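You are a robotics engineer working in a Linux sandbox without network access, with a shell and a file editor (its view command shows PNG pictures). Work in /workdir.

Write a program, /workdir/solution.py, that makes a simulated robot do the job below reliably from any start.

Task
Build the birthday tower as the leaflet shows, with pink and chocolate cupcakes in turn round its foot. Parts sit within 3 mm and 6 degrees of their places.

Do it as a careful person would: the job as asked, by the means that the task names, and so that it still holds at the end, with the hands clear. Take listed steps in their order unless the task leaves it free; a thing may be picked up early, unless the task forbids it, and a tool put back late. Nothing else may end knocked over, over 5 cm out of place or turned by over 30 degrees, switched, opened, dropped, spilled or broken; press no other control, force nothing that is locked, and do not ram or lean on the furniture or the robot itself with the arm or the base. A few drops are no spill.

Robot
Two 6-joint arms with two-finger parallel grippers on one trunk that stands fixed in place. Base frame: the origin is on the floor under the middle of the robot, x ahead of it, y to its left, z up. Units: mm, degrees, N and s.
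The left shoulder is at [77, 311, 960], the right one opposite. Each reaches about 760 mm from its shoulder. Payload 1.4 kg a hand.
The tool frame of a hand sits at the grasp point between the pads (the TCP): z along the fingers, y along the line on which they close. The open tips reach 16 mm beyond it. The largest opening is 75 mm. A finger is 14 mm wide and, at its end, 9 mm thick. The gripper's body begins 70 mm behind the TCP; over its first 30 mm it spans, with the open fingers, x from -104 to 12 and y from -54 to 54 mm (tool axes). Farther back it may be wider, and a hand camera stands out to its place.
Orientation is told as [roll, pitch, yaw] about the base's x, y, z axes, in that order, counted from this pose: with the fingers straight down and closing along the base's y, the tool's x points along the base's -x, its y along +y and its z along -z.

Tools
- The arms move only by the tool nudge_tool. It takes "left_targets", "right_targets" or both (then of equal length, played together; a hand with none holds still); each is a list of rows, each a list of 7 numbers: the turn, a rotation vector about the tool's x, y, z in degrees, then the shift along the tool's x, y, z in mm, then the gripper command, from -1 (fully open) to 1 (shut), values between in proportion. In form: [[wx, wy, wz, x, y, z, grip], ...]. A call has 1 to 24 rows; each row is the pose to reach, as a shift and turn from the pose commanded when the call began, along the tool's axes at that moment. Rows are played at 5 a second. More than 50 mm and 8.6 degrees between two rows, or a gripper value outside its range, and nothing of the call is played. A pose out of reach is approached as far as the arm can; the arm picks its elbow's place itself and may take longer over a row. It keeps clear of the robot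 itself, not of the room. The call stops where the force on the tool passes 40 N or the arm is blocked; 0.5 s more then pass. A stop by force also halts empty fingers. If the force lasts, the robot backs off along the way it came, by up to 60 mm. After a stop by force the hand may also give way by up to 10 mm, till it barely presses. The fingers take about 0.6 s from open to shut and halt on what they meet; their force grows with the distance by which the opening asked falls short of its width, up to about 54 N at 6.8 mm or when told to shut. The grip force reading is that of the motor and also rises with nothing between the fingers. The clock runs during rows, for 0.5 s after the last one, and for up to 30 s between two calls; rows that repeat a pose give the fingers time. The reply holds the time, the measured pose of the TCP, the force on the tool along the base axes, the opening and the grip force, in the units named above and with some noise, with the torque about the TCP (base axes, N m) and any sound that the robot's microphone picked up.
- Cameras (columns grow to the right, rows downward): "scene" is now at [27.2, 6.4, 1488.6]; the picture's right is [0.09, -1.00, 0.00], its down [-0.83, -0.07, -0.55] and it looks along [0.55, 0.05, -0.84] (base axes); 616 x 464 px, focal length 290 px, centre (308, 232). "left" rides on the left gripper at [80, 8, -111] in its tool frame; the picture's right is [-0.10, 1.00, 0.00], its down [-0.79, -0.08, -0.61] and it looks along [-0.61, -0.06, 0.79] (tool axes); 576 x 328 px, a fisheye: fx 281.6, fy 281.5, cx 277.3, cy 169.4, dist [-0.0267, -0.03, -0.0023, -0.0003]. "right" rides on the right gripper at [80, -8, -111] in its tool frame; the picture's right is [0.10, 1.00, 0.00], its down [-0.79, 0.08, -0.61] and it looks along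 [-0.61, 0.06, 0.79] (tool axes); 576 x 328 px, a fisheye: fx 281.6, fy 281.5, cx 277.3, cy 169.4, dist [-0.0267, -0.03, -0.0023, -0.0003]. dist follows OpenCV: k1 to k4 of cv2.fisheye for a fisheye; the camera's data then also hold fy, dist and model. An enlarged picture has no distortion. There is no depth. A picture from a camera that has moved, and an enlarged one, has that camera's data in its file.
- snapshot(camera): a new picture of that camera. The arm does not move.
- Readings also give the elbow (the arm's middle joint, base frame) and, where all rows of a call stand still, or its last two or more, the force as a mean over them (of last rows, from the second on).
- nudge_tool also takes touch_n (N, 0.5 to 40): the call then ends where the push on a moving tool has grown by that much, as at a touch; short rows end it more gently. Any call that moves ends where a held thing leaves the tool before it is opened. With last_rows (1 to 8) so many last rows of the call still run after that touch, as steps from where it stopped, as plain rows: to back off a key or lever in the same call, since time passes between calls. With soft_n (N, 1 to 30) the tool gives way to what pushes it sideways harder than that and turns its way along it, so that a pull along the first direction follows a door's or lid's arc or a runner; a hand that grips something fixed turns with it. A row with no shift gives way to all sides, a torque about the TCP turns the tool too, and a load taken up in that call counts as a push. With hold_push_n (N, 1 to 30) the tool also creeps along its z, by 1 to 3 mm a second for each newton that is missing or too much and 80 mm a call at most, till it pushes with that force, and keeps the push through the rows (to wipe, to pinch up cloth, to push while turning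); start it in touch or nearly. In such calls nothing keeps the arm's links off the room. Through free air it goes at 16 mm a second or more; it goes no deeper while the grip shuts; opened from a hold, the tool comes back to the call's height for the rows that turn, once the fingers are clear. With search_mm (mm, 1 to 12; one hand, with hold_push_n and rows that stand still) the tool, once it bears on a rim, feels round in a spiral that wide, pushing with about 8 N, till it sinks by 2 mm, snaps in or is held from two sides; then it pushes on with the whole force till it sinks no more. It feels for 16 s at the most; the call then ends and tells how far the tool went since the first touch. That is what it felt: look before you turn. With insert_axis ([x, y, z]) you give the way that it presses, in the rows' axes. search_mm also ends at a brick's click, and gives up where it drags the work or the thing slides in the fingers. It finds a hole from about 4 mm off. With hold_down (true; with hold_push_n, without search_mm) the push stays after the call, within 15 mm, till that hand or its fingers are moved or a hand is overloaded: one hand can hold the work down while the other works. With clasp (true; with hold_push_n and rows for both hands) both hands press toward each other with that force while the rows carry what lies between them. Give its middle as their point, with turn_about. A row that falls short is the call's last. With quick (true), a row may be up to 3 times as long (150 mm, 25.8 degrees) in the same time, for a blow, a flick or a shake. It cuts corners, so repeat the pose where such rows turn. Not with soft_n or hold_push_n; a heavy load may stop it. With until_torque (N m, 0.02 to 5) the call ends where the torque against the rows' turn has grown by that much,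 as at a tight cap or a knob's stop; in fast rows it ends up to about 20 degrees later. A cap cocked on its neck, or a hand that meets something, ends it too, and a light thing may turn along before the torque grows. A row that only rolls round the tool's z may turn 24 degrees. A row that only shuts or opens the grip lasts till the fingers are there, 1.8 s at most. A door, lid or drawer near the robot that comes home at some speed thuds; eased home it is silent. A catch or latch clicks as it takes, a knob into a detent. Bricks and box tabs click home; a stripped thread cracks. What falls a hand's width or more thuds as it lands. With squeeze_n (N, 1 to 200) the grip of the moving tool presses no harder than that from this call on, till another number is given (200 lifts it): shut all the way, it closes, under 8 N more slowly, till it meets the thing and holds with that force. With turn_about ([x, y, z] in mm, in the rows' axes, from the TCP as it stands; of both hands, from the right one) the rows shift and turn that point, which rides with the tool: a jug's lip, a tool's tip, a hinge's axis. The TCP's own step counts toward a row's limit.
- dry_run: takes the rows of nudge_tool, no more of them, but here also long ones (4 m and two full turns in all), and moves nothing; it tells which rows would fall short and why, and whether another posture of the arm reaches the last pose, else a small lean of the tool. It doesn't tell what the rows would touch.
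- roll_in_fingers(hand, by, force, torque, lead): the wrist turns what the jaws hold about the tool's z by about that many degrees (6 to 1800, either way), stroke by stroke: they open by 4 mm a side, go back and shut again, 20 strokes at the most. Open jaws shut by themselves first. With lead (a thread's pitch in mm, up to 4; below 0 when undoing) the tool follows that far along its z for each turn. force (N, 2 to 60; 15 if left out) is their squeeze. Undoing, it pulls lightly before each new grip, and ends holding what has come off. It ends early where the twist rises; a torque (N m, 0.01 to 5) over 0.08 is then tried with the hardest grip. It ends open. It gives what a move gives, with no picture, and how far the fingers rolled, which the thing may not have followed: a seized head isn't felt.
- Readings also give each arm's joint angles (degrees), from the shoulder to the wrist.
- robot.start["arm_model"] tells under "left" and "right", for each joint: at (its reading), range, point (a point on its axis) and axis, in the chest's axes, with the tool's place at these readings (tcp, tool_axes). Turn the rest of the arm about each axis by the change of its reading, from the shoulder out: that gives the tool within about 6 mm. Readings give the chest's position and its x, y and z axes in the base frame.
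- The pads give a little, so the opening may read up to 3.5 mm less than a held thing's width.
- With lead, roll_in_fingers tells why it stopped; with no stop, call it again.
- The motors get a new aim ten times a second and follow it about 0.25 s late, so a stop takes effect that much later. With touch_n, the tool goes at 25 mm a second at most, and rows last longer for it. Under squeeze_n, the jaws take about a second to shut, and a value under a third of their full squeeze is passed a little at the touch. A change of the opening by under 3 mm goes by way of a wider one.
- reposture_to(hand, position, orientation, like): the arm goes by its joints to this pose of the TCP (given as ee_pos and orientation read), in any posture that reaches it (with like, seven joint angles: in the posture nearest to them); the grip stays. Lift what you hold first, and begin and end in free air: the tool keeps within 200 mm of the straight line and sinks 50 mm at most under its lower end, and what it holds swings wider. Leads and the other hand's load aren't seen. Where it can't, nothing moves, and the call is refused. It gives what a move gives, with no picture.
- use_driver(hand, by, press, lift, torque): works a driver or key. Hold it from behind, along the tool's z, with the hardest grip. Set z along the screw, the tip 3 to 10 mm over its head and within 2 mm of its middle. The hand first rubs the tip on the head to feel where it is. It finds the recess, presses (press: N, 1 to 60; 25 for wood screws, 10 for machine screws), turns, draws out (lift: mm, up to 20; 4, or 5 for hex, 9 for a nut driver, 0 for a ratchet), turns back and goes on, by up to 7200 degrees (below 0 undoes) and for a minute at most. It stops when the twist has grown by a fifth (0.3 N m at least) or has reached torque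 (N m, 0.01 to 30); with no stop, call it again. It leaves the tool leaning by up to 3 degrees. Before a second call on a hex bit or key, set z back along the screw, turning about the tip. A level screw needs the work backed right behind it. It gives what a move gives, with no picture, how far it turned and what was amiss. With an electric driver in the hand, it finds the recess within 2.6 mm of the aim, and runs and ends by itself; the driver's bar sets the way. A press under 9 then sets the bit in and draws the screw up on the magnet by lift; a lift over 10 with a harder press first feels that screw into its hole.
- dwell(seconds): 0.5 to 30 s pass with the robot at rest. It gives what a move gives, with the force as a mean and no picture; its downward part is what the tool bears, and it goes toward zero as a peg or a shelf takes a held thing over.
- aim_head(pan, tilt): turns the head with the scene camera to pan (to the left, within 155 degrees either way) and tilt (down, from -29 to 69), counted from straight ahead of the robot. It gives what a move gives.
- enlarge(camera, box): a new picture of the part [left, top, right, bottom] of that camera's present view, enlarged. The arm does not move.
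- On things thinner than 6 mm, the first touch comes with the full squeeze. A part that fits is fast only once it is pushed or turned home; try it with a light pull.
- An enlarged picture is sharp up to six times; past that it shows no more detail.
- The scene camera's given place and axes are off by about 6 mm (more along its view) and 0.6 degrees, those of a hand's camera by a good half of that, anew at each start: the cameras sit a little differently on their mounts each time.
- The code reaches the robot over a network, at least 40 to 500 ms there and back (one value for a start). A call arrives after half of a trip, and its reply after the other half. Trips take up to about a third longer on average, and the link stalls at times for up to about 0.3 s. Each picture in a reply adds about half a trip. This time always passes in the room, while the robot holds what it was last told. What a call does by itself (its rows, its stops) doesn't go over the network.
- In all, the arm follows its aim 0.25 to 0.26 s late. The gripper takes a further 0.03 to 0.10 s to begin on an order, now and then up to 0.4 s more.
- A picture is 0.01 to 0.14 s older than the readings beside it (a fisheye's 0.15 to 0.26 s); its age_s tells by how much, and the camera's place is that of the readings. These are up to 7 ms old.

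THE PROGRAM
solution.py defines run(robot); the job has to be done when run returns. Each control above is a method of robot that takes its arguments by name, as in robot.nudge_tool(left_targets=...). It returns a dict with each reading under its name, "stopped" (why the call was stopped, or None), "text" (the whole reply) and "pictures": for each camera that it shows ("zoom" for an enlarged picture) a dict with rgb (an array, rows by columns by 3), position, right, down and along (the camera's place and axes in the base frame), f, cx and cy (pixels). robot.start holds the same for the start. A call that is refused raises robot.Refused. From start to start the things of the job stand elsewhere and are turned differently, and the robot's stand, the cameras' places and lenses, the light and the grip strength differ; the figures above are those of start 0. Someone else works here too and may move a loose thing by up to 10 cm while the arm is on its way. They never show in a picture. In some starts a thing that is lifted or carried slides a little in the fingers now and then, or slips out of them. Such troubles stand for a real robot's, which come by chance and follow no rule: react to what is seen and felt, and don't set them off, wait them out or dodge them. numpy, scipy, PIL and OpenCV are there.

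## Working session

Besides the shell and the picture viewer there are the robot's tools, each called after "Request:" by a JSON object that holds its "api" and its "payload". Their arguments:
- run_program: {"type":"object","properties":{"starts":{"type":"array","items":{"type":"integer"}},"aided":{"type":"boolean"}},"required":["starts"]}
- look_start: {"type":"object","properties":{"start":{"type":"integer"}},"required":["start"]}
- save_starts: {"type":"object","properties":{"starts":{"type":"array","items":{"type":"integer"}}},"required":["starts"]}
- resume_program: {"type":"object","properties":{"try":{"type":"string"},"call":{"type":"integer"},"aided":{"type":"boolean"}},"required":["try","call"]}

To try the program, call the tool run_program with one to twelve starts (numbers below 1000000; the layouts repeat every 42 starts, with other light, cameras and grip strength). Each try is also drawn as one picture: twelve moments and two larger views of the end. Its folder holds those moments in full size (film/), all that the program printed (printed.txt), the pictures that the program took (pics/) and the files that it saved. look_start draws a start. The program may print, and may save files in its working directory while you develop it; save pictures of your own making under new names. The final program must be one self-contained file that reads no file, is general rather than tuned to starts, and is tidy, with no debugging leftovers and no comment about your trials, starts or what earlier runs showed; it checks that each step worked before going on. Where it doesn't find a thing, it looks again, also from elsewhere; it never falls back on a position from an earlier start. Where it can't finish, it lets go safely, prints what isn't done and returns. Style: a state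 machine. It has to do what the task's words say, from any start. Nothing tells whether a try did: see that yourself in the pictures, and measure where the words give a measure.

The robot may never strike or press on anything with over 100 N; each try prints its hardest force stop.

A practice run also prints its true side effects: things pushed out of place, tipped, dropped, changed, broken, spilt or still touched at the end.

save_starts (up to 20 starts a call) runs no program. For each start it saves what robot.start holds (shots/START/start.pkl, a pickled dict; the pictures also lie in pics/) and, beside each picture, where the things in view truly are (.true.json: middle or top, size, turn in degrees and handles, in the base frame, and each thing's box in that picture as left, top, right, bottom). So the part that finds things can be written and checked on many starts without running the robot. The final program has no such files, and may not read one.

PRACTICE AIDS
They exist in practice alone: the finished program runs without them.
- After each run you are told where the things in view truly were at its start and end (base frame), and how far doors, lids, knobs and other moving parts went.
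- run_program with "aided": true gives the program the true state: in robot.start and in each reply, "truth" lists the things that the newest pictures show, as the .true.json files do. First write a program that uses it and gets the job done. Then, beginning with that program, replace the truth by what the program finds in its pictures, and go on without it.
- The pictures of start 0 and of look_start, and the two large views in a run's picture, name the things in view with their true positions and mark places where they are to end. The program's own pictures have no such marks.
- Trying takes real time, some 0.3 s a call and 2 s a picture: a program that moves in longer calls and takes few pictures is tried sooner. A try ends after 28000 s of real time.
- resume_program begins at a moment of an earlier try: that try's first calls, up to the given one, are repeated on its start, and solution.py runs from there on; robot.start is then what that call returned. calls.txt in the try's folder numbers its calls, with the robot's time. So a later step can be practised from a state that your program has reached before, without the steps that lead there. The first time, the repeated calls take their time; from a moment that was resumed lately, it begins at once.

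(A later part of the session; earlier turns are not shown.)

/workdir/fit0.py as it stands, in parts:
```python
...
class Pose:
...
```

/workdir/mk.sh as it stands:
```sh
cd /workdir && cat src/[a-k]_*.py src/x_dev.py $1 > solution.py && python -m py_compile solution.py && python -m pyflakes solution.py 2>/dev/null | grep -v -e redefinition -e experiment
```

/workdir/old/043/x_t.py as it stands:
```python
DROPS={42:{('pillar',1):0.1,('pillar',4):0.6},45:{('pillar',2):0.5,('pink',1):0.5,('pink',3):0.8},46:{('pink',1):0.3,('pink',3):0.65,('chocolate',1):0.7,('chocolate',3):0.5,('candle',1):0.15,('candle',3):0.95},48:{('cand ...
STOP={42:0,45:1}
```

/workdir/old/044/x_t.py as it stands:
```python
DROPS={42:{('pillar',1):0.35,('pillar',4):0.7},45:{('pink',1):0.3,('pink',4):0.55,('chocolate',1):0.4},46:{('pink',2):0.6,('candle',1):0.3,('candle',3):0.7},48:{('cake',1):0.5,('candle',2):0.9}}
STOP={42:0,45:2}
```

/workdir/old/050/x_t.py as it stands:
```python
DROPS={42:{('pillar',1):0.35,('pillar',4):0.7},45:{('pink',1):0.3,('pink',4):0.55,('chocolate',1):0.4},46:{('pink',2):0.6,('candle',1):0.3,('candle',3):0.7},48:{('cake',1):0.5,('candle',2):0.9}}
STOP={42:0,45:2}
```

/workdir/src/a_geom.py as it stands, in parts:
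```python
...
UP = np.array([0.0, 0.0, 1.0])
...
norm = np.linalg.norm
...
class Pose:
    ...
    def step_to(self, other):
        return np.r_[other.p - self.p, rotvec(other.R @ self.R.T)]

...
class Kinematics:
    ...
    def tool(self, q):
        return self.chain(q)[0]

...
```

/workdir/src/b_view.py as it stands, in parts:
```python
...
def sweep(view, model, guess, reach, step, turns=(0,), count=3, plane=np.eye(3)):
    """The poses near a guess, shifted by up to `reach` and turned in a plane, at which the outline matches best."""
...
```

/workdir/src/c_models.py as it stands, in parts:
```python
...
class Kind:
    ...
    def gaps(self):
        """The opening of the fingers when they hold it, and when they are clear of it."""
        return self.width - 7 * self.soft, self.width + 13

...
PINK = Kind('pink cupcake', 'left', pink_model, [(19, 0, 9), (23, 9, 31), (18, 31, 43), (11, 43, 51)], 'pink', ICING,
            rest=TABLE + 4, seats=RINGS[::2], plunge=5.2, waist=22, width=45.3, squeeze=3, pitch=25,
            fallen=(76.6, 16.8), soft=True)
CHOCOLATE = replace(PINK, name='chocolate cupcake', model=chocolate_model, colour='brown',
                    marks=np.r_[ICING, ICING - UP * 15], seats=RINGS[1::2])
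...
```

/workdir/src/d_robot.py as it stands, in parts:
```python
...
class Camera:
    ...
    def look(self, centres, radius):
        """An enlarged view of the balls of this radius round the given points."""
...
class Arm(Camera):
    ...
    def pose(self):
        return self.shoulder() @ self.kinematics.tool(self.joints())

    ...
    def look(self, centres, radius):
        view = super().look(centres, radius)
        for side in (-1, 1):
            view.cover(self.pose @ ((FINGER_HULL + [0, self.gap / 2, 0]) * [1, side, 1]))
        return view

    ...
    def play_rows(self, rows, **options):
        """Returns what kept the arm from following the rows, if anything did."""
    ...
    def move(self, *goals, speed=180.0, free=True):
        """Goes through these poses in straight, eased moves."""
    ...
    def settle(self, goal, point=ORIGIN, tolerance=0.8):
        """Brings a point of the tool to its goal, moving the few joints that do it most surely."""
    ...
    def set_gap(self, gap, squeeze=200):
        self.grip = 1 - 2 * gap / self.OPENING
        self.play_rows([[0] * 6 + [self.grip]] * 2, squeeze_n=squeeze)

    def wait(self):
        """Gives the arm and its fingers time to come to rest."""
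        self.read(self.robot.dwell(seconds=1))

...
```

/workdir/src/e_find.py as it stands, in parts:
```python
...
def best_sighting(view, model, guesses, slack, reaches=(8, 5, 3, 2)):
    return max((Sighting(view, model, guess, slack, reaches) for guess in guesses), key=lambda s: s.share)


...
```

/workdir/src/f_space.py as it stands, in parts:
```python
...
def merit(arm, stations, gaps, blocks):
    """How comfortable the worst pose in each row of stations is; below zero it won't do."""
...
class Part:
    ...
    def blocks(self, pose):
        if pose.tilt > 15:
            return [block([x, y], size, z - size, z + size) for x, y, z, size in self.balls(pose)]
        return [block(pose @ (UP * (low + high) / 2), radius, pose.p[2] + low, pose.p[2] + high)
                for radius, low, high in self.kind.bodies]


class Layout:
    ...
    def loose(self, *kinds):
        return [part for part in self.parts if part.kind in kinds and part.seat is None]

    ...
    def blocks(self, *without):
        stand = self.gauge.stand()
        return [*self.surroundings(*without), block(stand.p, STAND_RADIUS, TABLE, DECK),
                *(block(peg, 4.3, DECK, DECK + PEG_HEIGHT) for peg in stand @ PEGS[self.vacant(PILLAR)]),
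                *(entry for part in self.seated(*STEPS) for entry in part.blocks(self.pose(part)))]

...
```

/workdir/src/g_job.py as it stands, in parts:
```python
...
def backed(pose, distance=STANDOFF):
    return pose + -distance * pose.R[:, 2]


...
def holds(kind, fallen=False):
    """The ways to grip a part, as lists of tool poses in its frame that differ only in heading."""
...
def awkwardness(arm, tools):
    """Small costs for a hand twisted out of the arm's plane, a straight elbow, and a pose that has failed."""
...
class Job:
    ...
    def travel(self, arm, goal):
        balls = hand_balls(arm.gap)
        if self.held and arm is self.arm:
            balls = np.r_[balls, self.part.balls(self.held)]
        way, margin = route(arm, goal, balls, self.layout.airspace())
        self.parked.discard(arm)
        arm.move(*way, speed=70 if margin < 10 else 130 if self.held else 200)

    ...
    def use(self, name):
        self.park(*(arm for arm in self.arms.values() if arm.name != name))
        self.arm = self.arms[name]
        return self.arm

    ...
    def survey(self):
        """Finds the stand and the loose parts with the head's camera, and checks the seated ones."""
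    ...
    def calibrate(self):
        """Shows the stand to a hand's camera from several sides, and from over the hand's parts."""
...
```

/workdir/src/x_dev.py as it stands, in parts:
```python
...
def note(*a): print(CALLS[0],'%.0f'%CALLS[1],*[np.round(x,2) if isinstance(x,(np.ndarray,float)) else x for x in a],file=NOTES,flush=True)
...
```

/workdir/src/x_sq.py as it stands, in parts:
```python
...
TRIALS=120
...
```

```bash
cd /workdir; python - <<'EOF'
import sys,glob,re,numpy as np
for run in sorted(sum([glob.glob('/workdir/runs/'+a+'_*') for a in ['04[4-7]','051','052','057']],[])):
    g=None;row=[];kind=''
    try:L=open(run+'/notes.txt').readlines()
    except:continue
    for l in L:
        w=l.replace('[',' ').replace(']',' ').split()
        if len(w)<4:continue
        if w[2]=='plan':kind=w[3]
        if w[2]=='gap':g=float(w[3])
        if w[2]=='held' and g:g2=float(w[-1])
        if w[2]=='in' and w[3]=='hand' and g:
            v=np.array([float(x) for x in w[4:10]])
            if abs(v[2])>1.8 or abs(g2-g)>0.35 and kind[0] in 'pc' and g>30:row.append('%s %.1f>%.1f dz%.1f r%.0f'%(kind[:3],g,g2,v[2],np.linalg.norm(v[3:])))
            g=None
    if row:print(run[-11:],' | '.join(row))
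EOF
```

```text
044_start42 pil 19.3>19.3 dz2.4 r5 | pil 19.7>18.9 dz-11.1 r16 | pil 18.0>18.0 dz3.3 r8
044_start43 pin 39.7>37.6 dz-0.6 r0 | pin 39.3>36.0 dz-2.9 r1 | pin 40.1>36.9 dz-0.2 r1 | pin 40.4>35.7 dz0.2 r1 | cho 40.1>37.1 dz0.2 r1 | cho 39.7>35.7 dz-2.3 r1 | cho 39.4>37.8 dz-1.2 r1
044_start44 pin 41.0>39.1 dz-0.3 r1 | pin 39.0>38.1 dz-0.1 r2 | cho 39.5>38.0 dz1.1 r0 | cho 40.5>39.8 dz1.3 r1
044_start45 pil 19.1>19.1 dz5.0 r2 | pil 18.9>18.9 dz2.5 r0 | pin 38.5>37.3 dz0.4 r0
044_start46 pin 40.3>37.1 dz0.5 r0 | pin 40.6>39.3 dz-0.9 r1 | pin 40.1>37.3 dz0.7 r1 | pin 40.7>35.9 dz-2.0 r4 | cho 39.3>36.2 dz-0.1 r1 | cho 39.4>39.4 dz2.3 r0 | can 7.0>6.9 dz4.3 r14
044_start47 pin 38.9>39.3 dz0.4 r0 | pin 40.5>36.9 dz0.5 r1 | cho 39.0>34.8 dz-1.1 r1 | cho 40.6>37.7 dz-0.2 r1
044_start48 pin 38.9>36.3 dz-1.7 r5 | pin 40.1>37.2 dz0.7 r0 | cho 40.5>36.2 dz0.0 r1
044_start49 pin 40.1>39.6 dz-0.2 r1 | pin 39.4>36.4 dz0.4 r2 | cho 38.6>37.3 dz0.3 r1
044_start51 pin 39.7>35.9 dz0.8 r1 | cho 39.1>37.8 dz-0.3 r1
044_start55 pil 19.7>19.7 dz1.9 r1 | pin 39.3>37.7 dz-0.6 r1 | cho 39.6>39.1 dz2.2 r1 | cho 40.6>37.1 dz1.4 r1 | can 6.0>6.0 dz2.2 r0 | can 6.5>6.5 dz1.8 r0
051_start43 pin 39.4>36.5 dz0.1 r0 | pin 38.8>38.8 dz-4.6 r6
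051_start50 cho 40.0>40.0 dz-2.1 r3
051_start53 pil 19.1>19.1 dz2.2 r0 | can 6.6>6.6 dz2.9 r0 | can 6.6>6.6 dz2.5 r1 | can 6.3>6.3 dz2.7 r0
051_start56 cho 39.7>39.7 dz3.0 r2
051_start57 pil 19.2>19.2 dz3.1 r7 | cho 40.4>40.4 dz1.9 r0 | can 6.4>6.4 dz4.2 r0
052_start20 pin 39.5>39.4 dz1.9 r2 | pin 40.5>40.5 dz2.2 r3 | cho 40.7>36.7 dz-0.2 r1
052_start21 cho 39.0>31.9 dz-4.4 r1
052_start22 pil 18.9>18.9 dz2.2 r1
052_start24 cho 41.6>37.5 dz-1.6 r1
052_start25 pil 19.0>19.0 dz3.1 r1 | can 6.7>6.7 dz1.9 r0
052_start26 pin 39.3>39.7 dz0.1 r1
052_start27 cho 39.3>39.7 dz-0.6 r0 | can 6.2>6.2 dz1.9 r0
057_start20 pin 41.3>38.6 dz-0.2 r1
057_start43 pin 33.7>30.1 dz0.4 r1
057_start63 cho 40.2>40.2 dz2.6 r0
057_start64 pin 39.3>37.3 dz-1.4 r1
```

```bash
cd /workdir; python - <<'EOF'
import glob,numpy as np
R={}
for f in sorted(glob.glob('/workdir/runs/0[45]*/calls.txt')):
    L=[l.split() for l in open(f)];d=[float(b[1])-float(a[1]) for a,b in zip(L,L[1:]) if len(b)>3 and len(a)>3 and b[3]=='enlarge' and a[3]=='enlarge']
    if d:R[f.split('start')[1].split('/')[0]]=round(np.median(d),2)
print(sorted(R.items(),key=lambda x:x[1]))
EOF
```

```text
[('1', np.float64(0.1)), ('45', np.float64(0.1)), ('9', np.float64(0.1)), ('55', np.float64(0.1)), ('53', np.float64(0.1)), ('57', np.float64(0.1)), ('20', np.float64(0.1)), ('25', np.float64(0.1)), ('17', np.float64(0.2)), ('18', np.float64(0.2)), ('19', np.float64(0.2)), ('2', np.float64(0.2)), ('42', np.float64(0.2)), ('43', np.float64(0.2)), ('47', np.float64(0.2)), ('50', np.float64(0.2)), ('22', np.float64(0.2)), ('23', np.float64(0.2)), ('27', np.float64(0.2)), ('63', np.float64(0.2)), ('44', np.float64(0.25)), ('13', np.float64(0.3)), ('48', np.float64(0.3)), ('49', np.float64(0.3)), ('54', np.float64(0.3)), ('26', np.float64(0.3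)), ('29', np.float64(0.3)), ('64', np.float64(0.3)), ('46', np.float64(0.4)), ('59', np.float64(0.4)), ('24', np.float64(0.4)), ('28', np.float64(0.4)), ('61', np.float64(0.4)), ('51', np.float64(0.5)), ('56', np.float64(0.5)), ('58', np.float64(0.5)), ('21', np.float64(0.5)), ('60', np.float64(0.6)), ('52', np.float64(0.7))]
```

```bash
cd /workdir; cat > src/x_poll.py <<'EOF'
def at_cups(j):
    j.arms['right'].calibrated=True
    j.survey();j.calibrate();j.survey()
    arm=j.use('left');L=j.layout
    for part in sorted(L.loose(PINK,CHOCOLATE),key=lambda p:p.pose.p[0]):
        kind=part.kind
        fam=holds(kind)[1];tools=[part.pose@h for h in fam]
        pick=merit(arm,[[t,backed(t),t+UP*kind.lift] for t in tools],kind.gaps,L.blocks(part))-awkwardness(arm,tools)
        if pick.max()<0:continue
        hold=fam[pick.argmax()]
        def goto():
            view=arm.look(part.pose@kind.middle,70)
            s=best_sighting(view,kind.model,sweep(view,kind.model,part.pose,22,2,(0,)),[8,8,3,0.3,0.3,10])
            note('CUP',kind.name,part.pose.p,s.share,part.pose.step_to(s.pose)[:3])
            if s.share<0.45:return False
            part.pose=Pose(s.pose.p,part.pose.R);tool=part.pose@hold
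            arm.move(backed(tool,12),tool,speed=70);arm.settle(tool,tolerance=1.0)
            return True
        try:
            arm.set_gap(kind.gaps[1]);j.travel(arm,backed(part.pose@hold))
            if goto():yield arm,part,goto
            arm.set_gap(kind.gaps[1]);arm.move(backed(arm.pose),speed=50)
        except Setback as e:
            note('SETBACK',e);arm.set_gap(kind.gaps[1])
            with suppress(Setback):arm.move(arm.pose+UP*30)
EOF
cat src/x_poll.py - > src/x_t.py <<'EOF'
def experiment(j):
    arm,part,goto=next(at_cups(j));R=j.robot
    r=R.dry_run(left_targets=[[0]*6+[-0.5]]);note(list(r),r['text'])
    fast='left_finger_gap' in r
    for sq in (3,3,3,4,4,4,3,3) if fast else (3,4,4,3):
        arm.set_gap(58);arm.grip=1
        r=R.nudge_tool(left_targets=[[0,0,0,0,0.6,0,1],[0,0,0,0,0,0,1]],squeeze_n=sq);t0=r['time'];log=[]
        while r['time']<t0+2 and len(log)<40:
            log.append('%.2f:%.1f/%.1f'%(r['time']-t0,r['left_finger_gap'],r['left_grasp_force']))
            r=R.r.dry_run(left_targets=[[0]*6+[1]]) if fast else R.r.snapshot(camera='left')
        note('POLL',sq,*log)
EOF
sh mk.sh src/x_t.py
```

```text
(no output)
```

Request:
{"api": "run_program", "payload": {"starts": [45]}}

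```text
start 45: the program crashed; ended at 72 s after 40 calls; force stops 0; side effects: tw cupcake0 is still touched; picture: runs/059_start45/film.png
truly, at the start (base frame, mm): blue tower stand middle [496.0, -82.0, 759.0], turned 86.0 degrees; pink cupcake middle [378.0, 236.0, 769.0], turned 150.0 degrees; chocolate cupcake middle [410.0, 138.0, 769.0], turned 52.0 degrees; pink cupcake middle [486.0, 144.0, 769.0], turned 99.0 degrees; chocolate cupcake middle [480.0, 222.0, 769.0], turned 146.0 degrees; pink cupcake middle [555.0, 228.0, 769.0], turned -167.0 degrees; chocolate cupcake middle [563.0, 125.0, 769.0], turned -156.0 degrees; pink cupcake middle [639.0, 247.0, 769.0], turned -56.0 degrees; chocolate cupcake middle [641.0, 132.0, 769.0], turned -178.0 degrees; gold pillar middle [406.0, -294.0, 809.0], turned -94.0 degrees; striped candle middle [356.0, -291.0, 786.0], turned -94.0 degrees; gold pillar middle [403.0, -342.0, 809.0], turned -94.0 degrees; striped candle middle [353.0, -338.0, 786.0], turned -94.0 degrees; gold pillar middle [399.0, -390.0, 809.0], turned -94.0 degrees; striped candle middle [349.0, -386.0, 786.0], turned -94.0 degrees; gold pillar middle [396.0, -438.0, 809.0], turned -94.0 degrees
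truly, at the end (base frame, mm): blue tower stand middle [496.0, -82.0, 759.0], turned 86.0 degrees; pink cupcake middle [378.0, 235.0, 769.0], turned 150.0 degrees; chocolate cupcake middle [410.0, 138.0, 769.0], turned 52.0 degrees; pink cupcake middle [486.0, 144.0, 769.0], turned 99.0 degrees; chocolate cupcake middle [480.0, 222.0, 769.0], turned 146.0 degrees; pink cupcake middle [555.0, 228.0, 769.0], turned -167.0 degrees; chocolate cupcake middle [563.0, 125.0, 769.0], turned -156.0 degrees; pink cupcake middle [639.0, 247.0, 769.0], turned -56.0 degrees; chocolate cupcake middle [641.0, 132.0, 769.0], turned -178.0 degrees; gold pillar middle [406.0, -294.0, 809.0], turned -94.0 degrees; striped candle middle [356.0, -291.0, 786.0], turned -94.0 degrees; gold pillar middle [403.0, -342.0, 809.0], turned -94.0 degrees; striped candle middle [353.0, -338.0, 786.0], turned -94.0 degrees; gold pillar middle [399.0, -390.0, 809.0], turned -94.0 degrees; striped candle middle [349.0, -386.0, 786.0], turned -94.0 degrees; gold pillar middle [396.0, -438.0, 809.0], turned -94.0 degrees
Traceback (most recent call last):
  File "solution.py", line 2033, in run
    if 'experiment' in globals():experiment(JOB[0])
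                                 ~~~~~~~~~~^^^^^^^^
  File "solution.py", line 2070, in experiment
    while r['time']<t0+2 and len(log)<40:
          ~^^^^^^^^
KeyError: 'time'
```

```bash
cd /workdir; grep -A100 CUP runs/059_start45/notes.txt | grep -v TEXT | cut -c1-700
```

```text
34 66 CUP pink cupcake [381.59 237.14 744.  ] 0.79 [-1.44  0.97 -0.01]
36 69   settle 1 [-0.16  1.92 -0.26] [ 0.    0.66 -0.15] [-0.14  0.04  0.19]
37 69 ['stopped', 'text', 'every row is in reach', 'pictures'] every row is in reach
39 72 Traceback (most recent call last):
  File "solution.py", line 2033, in run
    if 'experiment' in globals():experiment(JOB[0])
                                 ~~~~~~~~~~^^^^^^^^
  File "solution.py", line 2070, in experiment
    while r['time']<t0+2 and len(log)<40:
          ~^^^^^^^^
KeyError: 'time'
```

```bash
cd /workdir; cat src/x_poll.py - > src/x_t.py <<'EOF'
MODES=[(4,4),(4,1),(3,3),(3,1),(1,3),(2,1),(3,2),(4,2)];TRIALS=72
def experiment(j):
    modes=cycle(MODES);n=0
    for arm,part,goto in at_cups(j):
        F=lambda:j.robot.last['left_grasp_force']
        try:
            for rep in range(14):
                if n>=TRIALS:return
                if rep%5==4:
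                    arm.move(backed(arm.pose),speed=60)
                    if not goto():break
                q1,q2=next(modes);n+=1;log=[];tool=arm.pose
                def lg():log.append('%.1f/%.1f'%(arm.gap,F()))
                arm.set_gap(0,q1);lg()
                arm.set_gap(0,q2);lg()
                for goal in (tool+UP*58,tool+[-20,0,120],tool+[20,20,90],tool+UP*58,tool+UP*0.5):
                    with suppress(Setback):arm.move(goal,speed=40)
                    lg()
                dent=arm.gap+F()/0.9<40
                note('HOLD',f'{q1}>{q2}',*log,'DENT'*int(dent));arm.set_gap(58)
                if dent:break
        except Setback as e:note('SETBACK',e)
EOF
sh mk.sh src/x_t.py
```

```text
(no output)
```

Request:
{"api": "run_program", "payload": {"starts": [43,20]}}

```text
start 43: the program ran to its end; ended at 1503 s after 719 calls; force stops 0; side effects: tw cupcake1 broken; picture: runs/060_start43/film.png
truly, at the start (base frame, mm): blue tower stand middle [373.0, -45.0, 759.0], turned -13.0 degrees; pink cupcake middle [317.0, 284.0, 769.0], turned -3.0 degrees; chocolate cupcake middle [313.0, 206.0, 769.0], turned 44.0 degrees; pink cupcake middle [389.0, 202.0, 769.0], turned 91.0 degrees; chocolate cupcake middle [393.0, 279.0, 769.0], turned 138.0 degrees; pink cupcake middle [469.0, 275.0, 769.0], turned -175.0 degrees; chocolate cupcake middle [459.0, 172.0, 769.0], turned -101.0 degrees; pink cupcake middle [549.0, 288.0, 769.0], turned 37.0 degrees; chocolate cupcake middle [541.0, 193.0, 769.0], turned -34.0 degrees; gold pillar middle [366.0, -261.0, 809.0], turned -100.0 degrees; striped candle middle [317.0, -252.0, 786.0], turned -100.0 degrees; gold pillar middle [358.0, -308.0, 809.0], turned -100.0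 degrees; striped candle middle [309.0, -300.0, 786.0], turned -100.0 degrees; gold pillar middle [350.0, -355.0, 809.0], turned -100.0 degrees; striped candle middle [301.0, -347.0, 786.0], turned -100.0 degrees; gold pillar middle [342.0, -403.0, 809.0], turned -100.0 degrees
truly, at the end (base frame, mm): blue tower stand middle [373.0, -45.0, 759.0], turned -13.0 degrees; pink cupcake middle [293.0, 274.0, 769.0], turned -16.0 degrees; chocolate cupcake middle [299.0, 202.0, 769.0], turned 42.0 degrees; pink cupcake middle [378.0, 189.0, 769.0], turned 90.0 degrees; chocolate cupcake middle [381.0, 276.0, 769.0], turned 134.0 degrees; pink cupcake middle [480.0, 272.0, 769.0], turned -172.0 degrees; chocolate cupcake middle [448.0, 172.0, 769.0], turned -93.0 degrees; pink cupcake middle [549.0, 288.0, 769.0], turned 37.0 degrees; chocolate cupcake middle [541.0, 193.0, 769.0], turned -34.0 degrees; gold pillar middle [366.0, -261.0, 809.0], turned -100.0 degrees; striped candle middle [317.0, -252.0, 786.0], turned -100.0 degrees; gold pillar middle [358.0, -308.0, 809.0], turned -100.0 degrees; striped candle middle [309.0, -300.0, 786.0], turned -100.0 degrees; gold pillar middle [350.0, -355.0, 809.0], turned -100.0 degrees; striped candle middle [301.0, -347.0, 786.0], turned -100.0 degrees; gold pillar middle [342.0, -403.0, 809.0], turned -100.0 degrees

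start 20: the program ran to its end; ended at 966 s after 491 calls; force stops 0; side effects: tw cupcake3 broken; picture: runs/060_start20/film.png
truly, at the start (base frame, mm): blue tower stand middle [501.0, -114.0, 759.0], turned -95.0 degrees; pink cupcake middle [425.0, 239.0, 769.0], turned -34.0 degrees; chocolate cupcake middle [435.0, 150.0, 769.0], turned -35.0 degrees; pink cupcake middle [509.0, 137.0, 769.0], turned 102.0 degrees; chocolate cupcake middle [522.0, 241.0, 769.0], turned 137.0 degrees; pink cupcake middle [598.0, 236.0, 769.0], turned -176.0 degrees; chocolate cupcake middle [592.0, 158.0, 769.0], turned -129.0 degrees; pink cupcake middle [674.0, 230.0, 769.0], turned -82.0 degrees; chocolate cupcake middle [668.0, 152.0, 769.0], turned -35.0 degrees; gold pillar middle [493.0, -328.0, 809.0], turned -94.0 degrees; striped candle middle [443.0, -325.0, 786.0], turned -94.0 degrees; gold pillar middle [490.0, -376.0, 809.0], turned -94.0 degrees; striped candle middle [440.0, -373.0, 786.0], turned -94.0 degrees; gold pillar middle [487.0, -424.0, 809.0], turned -94.0 degrees; striped candle middle [437.0, -421.0, 786.0], turned -94.0 degrees; gold pillar middle [484.0, -472.0, 809.0], turned -94.0 degrees
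truly, at the end (base frame, mm): blue tower stand middle [501.0, -114.0, 759.0], turned -95.0 degrees; pink cupcake middle [454.0, 212.0, 769.0], turned -29.0 degrees; chocolate cupcake middle [418.0, 146.0, 769.0], turned -39.0 degrees; pink cupcake middle [464.0, 147.0, 769.0], turned 104.0 degrees; chocolate cupcake middle [522.0, 237.0, 769.0], turned 136.0 degrees; pink cupcake middle [552.0, 199.0, 769.0], turned 169.0 degrees; chocolate cupcake middle [604.0, 153.0, 769.0], turned -121.0 degrees; pink cupcake middle [673.0, 228.0, 769.0], turned -82.0 degrees; chocolate cupcake middle [668.0, 150.0, 769.0], turned -35.0 degrees; gold pillar middle [493.0, -328.0, 809.0], turned -94.0 degrees; striped candle middle [443.0, -325.0, 786.0], turned -94.0 degrees; gold pillar middle [490.0, -376.0, 809.0], turned -94.0 degrees; striped candle middle [440.0, -373.0, 786.0], turned -94.0 degrees; gold pillar middle [487.0, -424.0, 809.0], turned -94.0 degrees; striped candle middle [437.0, -421.0, 786.0], turned -94.0 degrees; gold pillar middle [484.0, -472.0, 809.0], turned -94.0 degrees
```

```bash
cd /workdir; cat > tmp/hd.py <<'EOF'
import sys,glob,numpy as np,collections
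D=collections.defaultdict(list)
for run in sorted(sum([glob.glob('/workdir/runs/'+a+'_*') for a in sys.argv[1:]],[])):
    for l in open(run+'/notes.txt'):
        w=l.split()
        if len(w)>3 and w[2]=='HOLD':
            v=np.array([[float(x) for x in p.split('/')] for p in w[4:] if '/' in p]);D[w[3]].append(v)
            if np.ptp(v[1:,0])>0.5 or v[:,0].min()<36 or 'DENT' in l:print(run[-2:],*w[3:])
        elif 'SETBACK' in l or 'Error' in l:print('  ',l.strip()[:120])
for k,v in D.items():
    v=np.array(v);print(k,len(v),'med',np.median(v[:,[0,1,-1]],0).round(1).tolist(),'second',(abs(v[:,1,0]-v[:,0,0])>1).sum(),'hold events',(np.ptp(v[:,1:,0],axis=1)>0.5).sum(),'min',v[:,:,0].min())
EOF
python tmp/hd.py 060
```

```text
20 1>3 42.2/1.3 38.9/13.4 37.1/4.2 37.1/4.2 37.1/4.8 37.1/4.5 37.1/4.8
20 1>3 41.5/1.9 39.0/13.6 37.2/5.7 37.2/5.8 37.2/5.8 37.2/5.2 37.3/5.2
20 4>2 39.5/3.3 39.5/2.4 24.7/0.2 0.0/43.0 0.0/42.1 0.0/42.6 0.0/42.4
20 4>4 0.1/17.5 0.1/18.0 0.1/17.8 0.1/18.2 0.1/18.2 0.1/17.9 0.1/17.8 DENT
20 4>1 39.2/3.8 38.9/2.9 35.6/12.2 34.0/4.9 34.0/5.3 34.0/5.9 34.0/5.6
20 3>3 35.9/3.8 36.0/3.5 36.0/3.3 36.0/3.5 36.0/3.8 36.0/3.6 36.0/3.0 DENT
20 4>4 39.6/2.4 35.8/6.3 35.8/7.3 35.8/6.3 35.8/6.3 35.8/6.5 35.8/6.2
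20 3>3 38.9/2.8 38.8/2.8 35.3/7.1 35.3/7.5 35.3/7.2 35.3/7.2 35.3/7.0
20 3>1 38.9/1.8 39.0/1.9 27.8/0.0 0.0/42.1 0.0/42.4 0.0/41.8 0.0/42.4
20 1>3 0.0/0.1 0.0/0.0 0.0/0.1 0.0/0.1 0.0/0.0 0.0/0.0 0.0/0.2 DENT
43 4>1 40.2/2.7 35.8/15.5 32.9/5.1 33.5/5.5 33.6/5.0 33.6/5.0 33.6/5.0 DENT
43 4>4 39.2/1.9 38.6/3.6 38.0/3.6 38.0/3.7 38.0/3.9 38.1/3.0 38.1/3.2
43 1>3 40.9/2.4 34.2/16.4 34.6/5.4 34.6/5.3 34.6/5.6 34.6/5.1 34.6/5.2
43 2>1 36.4/2.9 36.7/3.4 36.7/3.7 36.7/3.2 36.7/3.3 36.7/3.4 36.7/2.8 DENT
43 3>3 39.0/2.6 39.0/3.3 37.0/4.5 37.0/3.9 37.0/5.0 37.0/4.4 37.0/3.8
4>4 15 med [[39.3, 2.9], [38.8, 3.1], [38.8, 3.2]] second 5 hold events 1 min 0.1
4>1 15 med [[39.1, 3.1], [38.9, 3.0], [38.7, 3.1]] second 4 hold events 2 min 32.9
3>3 15 med [[39.1, 3.0], [39.0, 2.9], [39.0, 2.7]] second 0 hold events 2 min 35.3
3>1 15 med [[39.0, 3.3], [38.9, 2.8], [38.9, 2.9]] second 2 hold events 1 min 0.0
1>3 15 med [[41.5, 1.5], [38.0, 4.2], [37.8, 4.0]] second 12 hold events 2 min 0.0
2>1 14 med [[39.2, 2.8], [39.2, 2.6], [39.2, 2.4]] second 0 hold events 0 min 36.4
3>2 14 med [[39.2, 3.0], [39.2, 3.1], [39.2, 2.7]] second 1 hold events 0 min 38.2
4>2 14 med [[39.4, 2.8], [38.9, 3.0], [38.8, 3.0]] second 4 hold events 1 min 0.0
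```

```bash
cd /workdir; cat src/x_poll.py - > src/x_t.py <<'EOF'
MODES=[(0,3),(0,200),(-0.4,3),(-0.4,200),(0,1),(-1,1)];TRIALS=36
def experiment(j):
    modes=cycle(MODES);n=0
    for arm,part,goto in at_cups(j):
        F=lambda:j.robot.last['left_grasp_force']
        try:
            for rep in range(10):
                if n>=TRIALS:return
                if rep%4==3:
                    arm.move(backed(arm.pose),speed=60)
                    if not goto():break
                d,q2=next(modes);n+=1;log=[];tool=arm.pose
                def lg():log.append('%.1f/%.1f'%(arm.gap,F()))
                arm.set_gap(0,3);lg();arm.wait();lg()
                arm.set_gap(arm.gap+d,q2);lg();st=j.robot.last['stopped']
                for goal in (tool+UP*40,tool+UP*0.5):
                    try:arm.move(goal,speed=40)
                    except Setback:st='mv'
                    lg()
                dent=arm.gap+F()/0.9<40
                note('HOLD',f'{d}:{q2}',*log,'DENT'*int(dent),'STOP'*bool(st));arm.set_gap(58)
                if dent:break
        except Setback as e:note('SETBACK',e)
EOF
sh mk.sh src/x_t.py
```

```text
(no output)
```

Request:
{"api": "run_program", "payload": {"starts": [43,45]}}

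```text
start 43: the program ran to its end; ended at 561 s after 319 calls; force stops 0; side effects: tw cupcake0 broken; picture: runs/061_start43/film.png
truly, at the start (base frame, mm): blue tower stand middle [373.0, -45.0, 759.0], turned -13.0 degrees; pink cupcake middle [317.0, 284.0, 769.0], turned -3.0 degrees; chocolate cupcake middle [313.0, 206.0, 769.0], turned 44.0 degrees; pink cupcake middle [389.0, 202.0, 769.0], turned 91.0 degrees; chocolate cupcake middle [393.0, 279.0, 769.0], turned 138.0 degrees; pink cupcake middle [469.0, 275.0, 769.0], turned -175.0 degrees; chocolate cupcake middle [459.0, 172.0, 769.0], turned -101.0 degrees; pink cupcake middle [549.0, 288.0, 769.0], turned 37.0 degrees; chocolate cupcake middle [541.0, 193.0, 769.0], turned -34.0 degrees; gold pillar middle [366.0, -261.0, 809.0], turned -100.0 degrees; striped candle middle [317.0, -252.0, 786.0], turned -100.0 degrees; gold pillar middle [358.0, -308.0, 809.0], turned -100.0 degrees; striped candle middle [309.0, -300.0, 786.0], turned -100.0 degrees; gold pillar middle [350.0, -355.0, 809.0], turned -100.0 degrees; striped candle middle [301.0, -347.0, 786.0], turned -100.0 degrees; gold pillar middle [342.0, -403.0, 809.0], turned -100.0 degrees
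truly, at the end (base frame, mm): blue tower stand middle [373.0, -45.0, 759.0], turned -13.0 degrees; pink cupcake middle [306.0, 284.0, 769.0], turned -3.0 degrees; chocolate cupcake middle [298.0, 216.0, 769.0], turned 44.0 degrees; pink cupcake middle [379.0, 206.0, 769.0], turned 89.0 degrees; chocolate cupcake middle [385.0, 283.0, 769.0], turned 137.0 degrees; pink cupcake middle [474.0, 278.0, 769.0], turned -176.0 degrees; chocolate cupcake middle [462.0, 174.0, 769.0], turned -101.0 degrees; pink cupcake middle [554.0, 290.0, 769.0], turned 36.0 degrees; chocolate cupcake middle [545.0, 195.0, 769.0], turned -35.0 degrees; gold pillar middle [366.0, -261.0, 809.0], turned -100.0 degrees; striped candle middle [317.0, -252.0, 786.0], turned -100.0 degrees; gold pillar middle [358.0, -308.0, 809.0], turned -100.0 degrees; striped candle middle [309.0, -300.0, 786.0], turned -100.0 degrees; gold pillar middle [350.0, -355.0, 809.0], turned -100.0 degrees; striped candle middle [301.0, -347.0, 786.0], turned -100.0 degrees; gold pillar middle [342.0, -403.0, 809.0], turned -100.0 degrees

start 45: the program ran to its end; ended at 533 s after 327 calls; force stops 0; side effects: none; picture: runs/061_start45/film.png
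truly, at the start (base frame, mm): blue tower stand middle [496.0, -82.0, 759.0], turned 86.0 degrees; pink cupcake middle [378.0, 236.0, 769.0], turned 150.0 degrees; chocolate cupcake middle [410.0, 138.0, 769.0], turned 52.0 degrees; pink cupcake middle [486.0, 144.0, 769.0], turned 99.0 degrees; chocolate cupcake middle [480.0, 222.0, 769.0], turned 146.0 degrees; pink cupcake middle [555.0, 228.0, 769.0], turned -167.0 degrees; chocolate cupcake middle [563.0, 125.0, 769.0], turned -156.0 degrees; pink cupcake middle [639.0, 247.0, 769.0], turned -56.0 degrees; chocolate cupcake middle [641.0, 132.0, 769.0], turned -178.0 degrees; gold pillar middle [406.0, -294.0, 809.0], turned -94.0 degrees; striped candle middle [356.0, -291.0, 786.0], turned -94.0 degrees; gold pillar middle [403.0, -342.0, 809.0], turned -94.0 degrees; striped candle middle [353.0, -338.0, 786.0], turned -94.0 degrees; gold pillar middle [399.0, -390.0, 809.0], turned -94.0 degrees; striped candle middle [349.0, -386.0, 786.0], turned -94.0 degrees; gold pillar middle [396.0, -438.0, 809.0], turned -94.0 degrees
truly, at the end (base frame, mm): blue tower stand middle [496.0, -82.0, 759.0], turned 86.0 degrees; pink cupcake middle [378.0, 231.0, 773.0], turned 151.0 degrees; chocolate cupcake middle [426.0, 176.0, 769.0], turned 42.0 degrees; pink cupcake middle [472.0, 149.0, 769.0], turned 99.0 degrees; chocolate cupcake middle [468.0, 223.0, 769.0], turned 146.0 degrees; pink cupcake middle [553.0, 227.0, 769.0], turned -168.0 degrees; chocolate cupcake middle [564.0, 124.0, 769.0], turned -159.0 degrees; pink cupcake middle [639.0, 247.0, 769.0], turned -56.0 degrees; chocolate cupcake middle [641.0, 132.0, 769.0], turned -178.0 degrees; gold pillar middle [406.0, -294.0, 809.0], turned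 -94.0 degrees; striped candle middle [356.0, -291.0, 786.0], turned -94.0 degrees; gold pillar middle [403.0, -342.0, 809.0], turned -94.0 degrees; striped candle middle [353.0, -338.0, 786.0], turned -94.0 degrees; gold pillar middle [399.0, -390.0, 809.0], turned -94.0 degrees; striped candle middle [349.0, -386.0, 786.0], turned -94.0 degrees; gold pillar middle [396.0, -438.0, 809.0], turned -94.0 degrees
```

```bash
cd /workdir; grep -h HOLD runs/061_*/notes.txt | cut -d' ' -f4- | sort -s -k1,1
```

```text
-0.4:200 39.1/3.0 39.1/3.5 39.1/3.1 39.1/3.1 39.1/2.9  
-0.4:200 40.1/4.2 39.7/3.1 39.7/2.8 39.7/2.9 39.7/3.0  
-0.4:200 40.3/5.4 39.5/3.3 39.2/1.7 39.2/1.3 39.2/1.3  
-0.4:200 39.4/4.1 39.0/3.3 39.0/3.1 39.0/2.6 39.0/2.8  
-0.4:200 41.2/2.6 41.0/2.3 41.0/1.8 41.0/2.0 41.0/2.4  
-0.4:200 39.6/4.2 39.6/3.2 39.6/3.5 39.6/3.1 39.6/2.3  
-0.4:200 41.6/2.5 41.3/1.9 41.3/2.0 41.2/1.7 41.3/1.7  
-0.4:200 41.4/2.2 41.2/2.2 40.6/1.3 40.6/1.4 40.6/1.6  
-0.4:200 42.3/8.9 39.6/3.2 39.6/2.9 39.6/2.4 39.6/2.6  
-0.4:200 41.5/2.6 41.7/1.8 41.7/2.4 41.7/1.9 41.7/1.4  
-0.4:200 40.0/4.5 39.5/3.2 39.5/2.8 39.5/2.4 39.5/3.4  
-0.4:200 40.3/3.7 39.9/2.3 39.9/1.6 39.9/1.9 39.9/1.9  
-0.4:3 39.6/4.7 39.1/3.4 39.1/3.1 39.1/3.3 39.1/3.0  
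-0.4:3 40.6/9.4 39.2/3.5 39.2/3.2 39.2/3.2 39.2/3.4  
-0.4:3 41.5/1.9 41.5/1.8 41.5/1.9 41.5/1.6 41.5/1.6  
-0.4:3 39.6/3.6 39.2/2.4 39.2/2.9 39.2/2.8 39.2/3.0  
-0.4:3 39.3/3.8 39.2/2.9 39.2/2.5 39.2/2.8 39.2/2.7  
-0.4:3 40.0/5.6 39.5/2.6 39.5/2.7 39.5/3.6 39.5/2.6  
-0.4:3 40.3/5.9 39.7/1.8 39.7/3.0 48.8/0.1 39.7/0.0 DENT STOP
-0.4:3 39.9/3.3 39.6/3.0 39.6/3.0 39.6/2.6 39.5/2.7  
-0.4:3 42.0/9.4 39.2/2.4 39.2/3.2 39.2/3.2 39.2/3.4  
-0.4:3 40.1/4.6 39.6/2.4 39.6/3.0 39.6/2.6 39.6/2.8  
-0.4:3 39.3/3.9 39.2/2.7 39.4/2.8 39.4/3.2 39.5/3.0  
-0.4:3 39.4/3.1 39.6/3.1 39.6/2.7 39.6/3.0 39.6/2.8  
-1:1 39.4/2.9 39.4/2.7 39.4/3.3 39.4/3.4 39.4/2.8  
-1:1 42.7/12.2 39.4/2.6 39.4/3.1 39.4/3.0 39.4/2.8  
-1:1 40.1/4.9 39.7/2.7 39.7/3.0 39.7/2.9 39.7/2.2  
-1:1 39.4/3.2 39.3/3.0 39.3/3.0 39.3/2.9 39.3/3.0  
-1:1 40.3/5.3 40.0/3.2 40.0/2.8 40.0/2.7 40.0/2.6  
-1:1 42.2/11.9 39.4/3.0 39.4/2.7 39.4/2.9 39.4/3.0  
-1:1 41.2/2.2 41.1/1.9 41.1/2.4 41.1/2.1 41.1/2.0  
-1:1 39.1/3.3 38.8/2.4 38.8/2.9 38.8/2.9 38.8/3.4  
-1:1 40.9/4.7 40.4/2.5 40.4/2.7 40.4/2.5 40.4/3.0  
-1:1 39.7/3.7 39.5/3.0 39.5/2.5 39.5/2.9 39.5/3.2  
-1:1 39.6/3.6 39.3/2.8 39.3/3.0 39.3/2.8 39.3/3.5  
-1:1 38.9/4.6 38.7/3.5 38.7/2.7 38.6/3.2 38.6/2.8  
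0:1 39.1/2.7 39.5/2.1 39.5/2.7 39.5/2.4 39.5/2.6  
0:1 41.3/2.1 41.2/1.9 41.2/1.9 41.2/1.9 41.2/1.9  
0:1 36.9/2.9 36.9/2.8 36.9/2.6 36.9/2.3 36.9/2.4 DENT 
0:1 40.5/3.8 39.7/2.2 39.7/2.4 39.7/2.3 39.7/2.2  
0:1 42.2/11.0 39.3/3.6 39.3/3.5 39.3/3.4 39.3/3.0  
0:1 41.5/2.2 41.3/2.0 41.3/1.6 41.3/1.9 41.3/1.5  
0:1 41.0/4.5 40.9/1.8 40.9/2.8 40.9/2.3 40.9/2.3  
0:1 39.6/3.0 39.8/2.3 39.8/2.2 39.8/2.1 39.8/2.6  
0:1 41.5/2.3 41.5/1.7 41.5/2.1 41.5/1.9 41.5/2.1  
0:1 39.7/4.3 39.4/3.3 39.4/3.3 39.4/2.7 39.4/3.3  
0:1 39.7/3.9 39.3/2.9 39.3/3.3 39.3/2.8 39.3/2.9  
0:1 39.8/2.7 39.8/2.3 39.8/1.9 39.8/2.4 39.8/2.3  
0:200 41.4/9.4 39.1/3.5 39.1/3.5 39.1/3.6 39.1/3.2  
0:200 39.6/6.8 38.8/3.8 38.8/3.4 38.8/3.7 38.8/3.1  
0:200 40.1/3.7 40.1/2.4 40.1/2.4 40.1/3.1 40.1/2.5  
0:200 40.6/2.8 40.4/2.3 40.4/2.2 40.4/2.1 40.3/2.9  
0:200 39.6/5.5 38.7/3.5 38.7/2.9 38.7/3.0 38.7/3.5  
0:200 42.6/1.5 38.3/4.4 38.3/4.3 38.3/4.0 38.2/3.7  
0:200 39.0/3.2 39.2/2.8 39.2/3.4 39.2/2.9 39.2/3.0  
0:200 40.1/5.7 39.7/2.6 39.7/2.8 39.7/3.5 39.7/3.2  
0:200 41.4/2.1 41.5/1.5 41.5/2.5 41.5/2.3 41.5/2.1  
0:200 40.8/3.0 40.4/2.3 40.4/2.3 40.4/1.5 40.4/2.0  
0:200 39.4/3.7 39.3/3.1 39.3/2.6 39.3/2.7 39.3/3.0  
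0:200 39.5/3.2 39.4/2.6 39.4/3.1 39.4/2.7 39.4/2.9  
0:3 40.8/10.7 39.5/2.9 39.9/2.4 39.9/2.6 39.9/3.2  
0:3 40.6/2.7 40.3/2.4 40.3/2.5 40.3/2.5 40.3/1.8  
0:3 41.2/2.1 41.0/2.7 41.0/2.1 41.0/2.8 41.0/2.1  
0:3 39.8/4.9 39.6/2.5 39.6/3.3 39.6/2.8 39.6/2.5  
0:3 40.4/4.5 39.9/2.2 39.9/2.6 39.9/2.5 39.9/2.3  
0:3 40.5/6.0 39.7/3.2 39.7/2.8 39.7/2.7 39.7/2.6  
0:3 39.1/3.9 39.2/3.0 39.2/2.9 39.2/2.9 39.2/3.5  
0:3 40.5/9.6 39.3/2.9 39.3/3.0 39.3/3.5 39.3/2.6  
0:3 40.0/4.3 39.6/2.6 39.6/2.6 39.6/1.9 39.6/2.3  
0:3 39.9/5.0 39.6/3.5 39.6/3.2 39.6/3.3 39.6/3.3  
0:3 41.0/1.7 40.9/1.5 40.9/1.8 40.9/1.5 40.9/2.3  
0:3 39.5/3.2 39.5/2.2 39.5/3.0 39.5/2.7 39.5/2.8  
```

```bash
cd /workdir; cat src/x_poll.py - > src/x_t.py <<'EOF'
MODES=['P42.5:200','W41.5:200','P42.5:3','P41.5:3'];REPS=12
def experiment(j):
    modes=cycle(MODES)
    for arm,part,goto in at_cups(j):
        F=lambda:j.robot.last['left_grasp_force'];mode=next(modes);g,q=map(float,mode[1:].split(':'))
        try:
            for rep in range(REPS):
                if rep%4==3:
                    arm.move(backed(arm.pose),speed=60)
                    if not goto():break
                if rep%4==3 or not rep:tool=arm.pose
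                log=[];st=False
                def lg():log.append('%.1f/%.1f'%(arm.gap,F()))
                if mode[0]=='W':
                    arm.move(tool+UP*45,speed=60);arm.set_gap(g,q);arm.move(tool,speed=30,free=False);lg()
                    note('WEDGE',tool.step_to(arm.pose),j.robot.last['left_force'])
                else:arm.set_gap(g,q);lg()
                arm.wait();lg()
                if q<200:arm.play_rows([[0]*6+[arm.grip]],squeeze_n=200)
                else:arm.wait()
                lg()
                for goal in (tool+UP*40,tool+UP*0.5):
                    try:arm.move(goal,speed=40)
                    except Setback:st='mv'
                    lg()
                note('HOLD',mode,*log,'STOP'*bool(st));arm.set_gap(58)
        except Setback as e:note('SETBACK',e)
EOF
sh mk.sh src/x_t.py
```

```text
(no output)
```

Request:
{"api": "run_program", "payload": {"starts": [43,24]}}

```text
start 43: the program ran to its end; ended at 1324 s after 770 calls; force stops 0; side effects: none; picture: runs/062_start43/film.png
truly, at the start (base frame, mm): blue tower stand middle [373.0, -45.0, 759.0], turned -13.0 degrees; pink cupcake middle [317.0, 284.0, 769.0], turned -3.0 degrees; chocolate cupcake middle [313.0, 206.0, 769.0], turned 44.0 degrees; pink cupcake middle [389.0, 202.0, 769.0], turned 91.0 degrees; chocolate cupcake middle [393.0, 279.0, 769.0], turned 138.0 degrees; pink cupcake middle [469.0, 275.0, 769.0], turned -175.0 degrees; chocolate cupcake middle [459.0, 172.0, 769.0], turned -101.0 degrees; pink cupcake middle [549.0, 288.0, 769.0], turned 37.0 degrees; chocolate cupcake middle [541.0, 193.0, 769.0], turned -34.0 degrees; gold pillar middle [366.0, -261.0, 809.0], turned -100.0 degrees; striped candle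 middle [317.0, -252.0, 786.0], turned -100.0 degrees; gold pillar middle [358.0, -308.0, 809.0], turned -100.0 degrees; striped candle middle [309.0, -300.0, 786.0], turned -100.0 degrees; gold pillar middle [350.0, -355.0, 809.0], turned -100.0 degrees; striped candle middle [301.0, -347.0, 786.0], turned -100.0 degrees; gold pillar middle [342.0, -403.0, 809.0], turned -100.0 degrees
truly, at the end (base frame, mm): blue tower stand middle [373.0, -45.0, 759.0], turned -13.0 degrees; pink cupcake middle [355.0, 256.0, 769.0], turned -3.0 degrees; chocolate cupcake middle [301.0, 205.0, 769.0], turned 43.0 degrees; pink cupcake middle [381.0, 204.0, 769.0], turned 89.0 degrees; chocolate cupcake middle [412.0, 276.0, 769.0], turned 137.0 degrees; pink cupcake middle [532.0, 271.0, 769.0], turned -168.0 degrees; chocolate cupcake middle [452.0, 173.0, 769.0], turned -95.0 degrees; pink cupcake middle [571.0, 293.0, 769.0], turned 41.0 degrees; chocolate cupcake middle [538.0, 192.0, 769.0], turned -31.0 degrees; gold pillar middle [366.0, -261.0, 809.0], turned -100.0 degrees; striped candle middle [317.0, -252.0, 786.0], turned -100.0 degrees; gold pillar middle [358.0, -308.0, 809.0], turned -100.0 degrees; striped candle middle [309.0, -300.0, 786.0], turned -100.0 degrees; gold pillar middle [350.0, -355.0, 809.0], turned -100.0 degrees; striped candle middle [301.0, -347.0, 786.0], turned -100.0 degrees; gold pillar middle [342.0, -403.0, 809.0], turned -100.0 degrees

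start 24: the program ran to its end; ended at 1129 s after 628 calls; force stops 0; side effects: none; picture: runs/062_start24/film.png
truly, at the start (base frame, mm): blue tower stand middle [605.0, -77.0, 759.0], turned -87.0 degrees; pink cupcake middle [492.0, 250.0, 769.0], turned -10.0 degrees; chocolate cupcake middle [479.0, 173.0, 769.0], turned 37.0 degrees; pink cupcake middle [553.0, 160.0, 769.0], turned 84.0 degrees; chocolate cupcake middle [567.0, 236.0, 769.0], turned 131.0 degrees; pink cupcake middle [642.0, 223.0, 769.0], turned 178.0 degrees; chocolate cupcake middle [628.0, 146.0, 769.0], turned -135.0 degrees; pink cupcake middle [717.0, 209.0, 769.0], turned -88.0 degrees; chocolate cupcake middle [718.0, 131.0, 769.0], turned 21.0 degrees; gold pillar middle [504.0, -311.0, 809.0], turned -100.0 degrees; striped candle middle [455.0, -303.0, 786.0], turned -100.0 degrees; gold pillar middle [496.0, -359.0, 809.0], turned -100.0 degrees; striped candle middle [447.0, -350.0, 786.0], turned -100.0 degrees; gold pillar middle [488.0, -406.0, 809.0], turned -100.0 degrees; striped candle middle [438.0, -397.0, 786.0], turned -100.0 degrees; gold pillar middle [480.0, -453.0, 809.0], turned -100.0 degrees
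truly, at the end (base frame, mm): blue tower stand middle [605.0, -77.0, 759.0], turned -87.0 degrees; pink cupcake middle [510.0, 252.0, 769.0], turned -36.0 degrees; chocolate cupcake middle [471.0, 177.0, 769.0], turned 36.0 degrees; pink cupcake middle [557.0, 161.0, 769.0], turned 84.0 degrees; chocolate cupcake middle [607.0, 233.0, 769.0], turned 127.0 degrees; pink cupcake middle [673.0, 219.0, 769.0], turned -171.0 degrees; chocolate cupcake middle [636.0, 145.0, 769.0], turned -135.0 degrees; pink cupcake middle [718.0, 211.0, 769.0], turned -88.0 degrees; chocolate cupcake middle [719.0, 133.0, 769.0], turned 21.0 degrees; gold pillar middle [504.0, -311.0, 809.0], turned -100.0 degrees; striped candle middle [455.0, -303.0, 786.0], turned -100.0 degrees; gold pillar middle [496.0, -359.0, 809.0], turned -100.0 degrees; striped candle middle [447.0, -350.0, 786.0], turned -100.0 degrees; gold pillar middle [488.0, -406.0, 809.0], turned -100.0 degrees; striped candle middle [438.0, -397.0, 786.0], turned -100.0 degrees; gold pillar middle [480.0, -453.0, 809.0], turned -100.0 degrees
```

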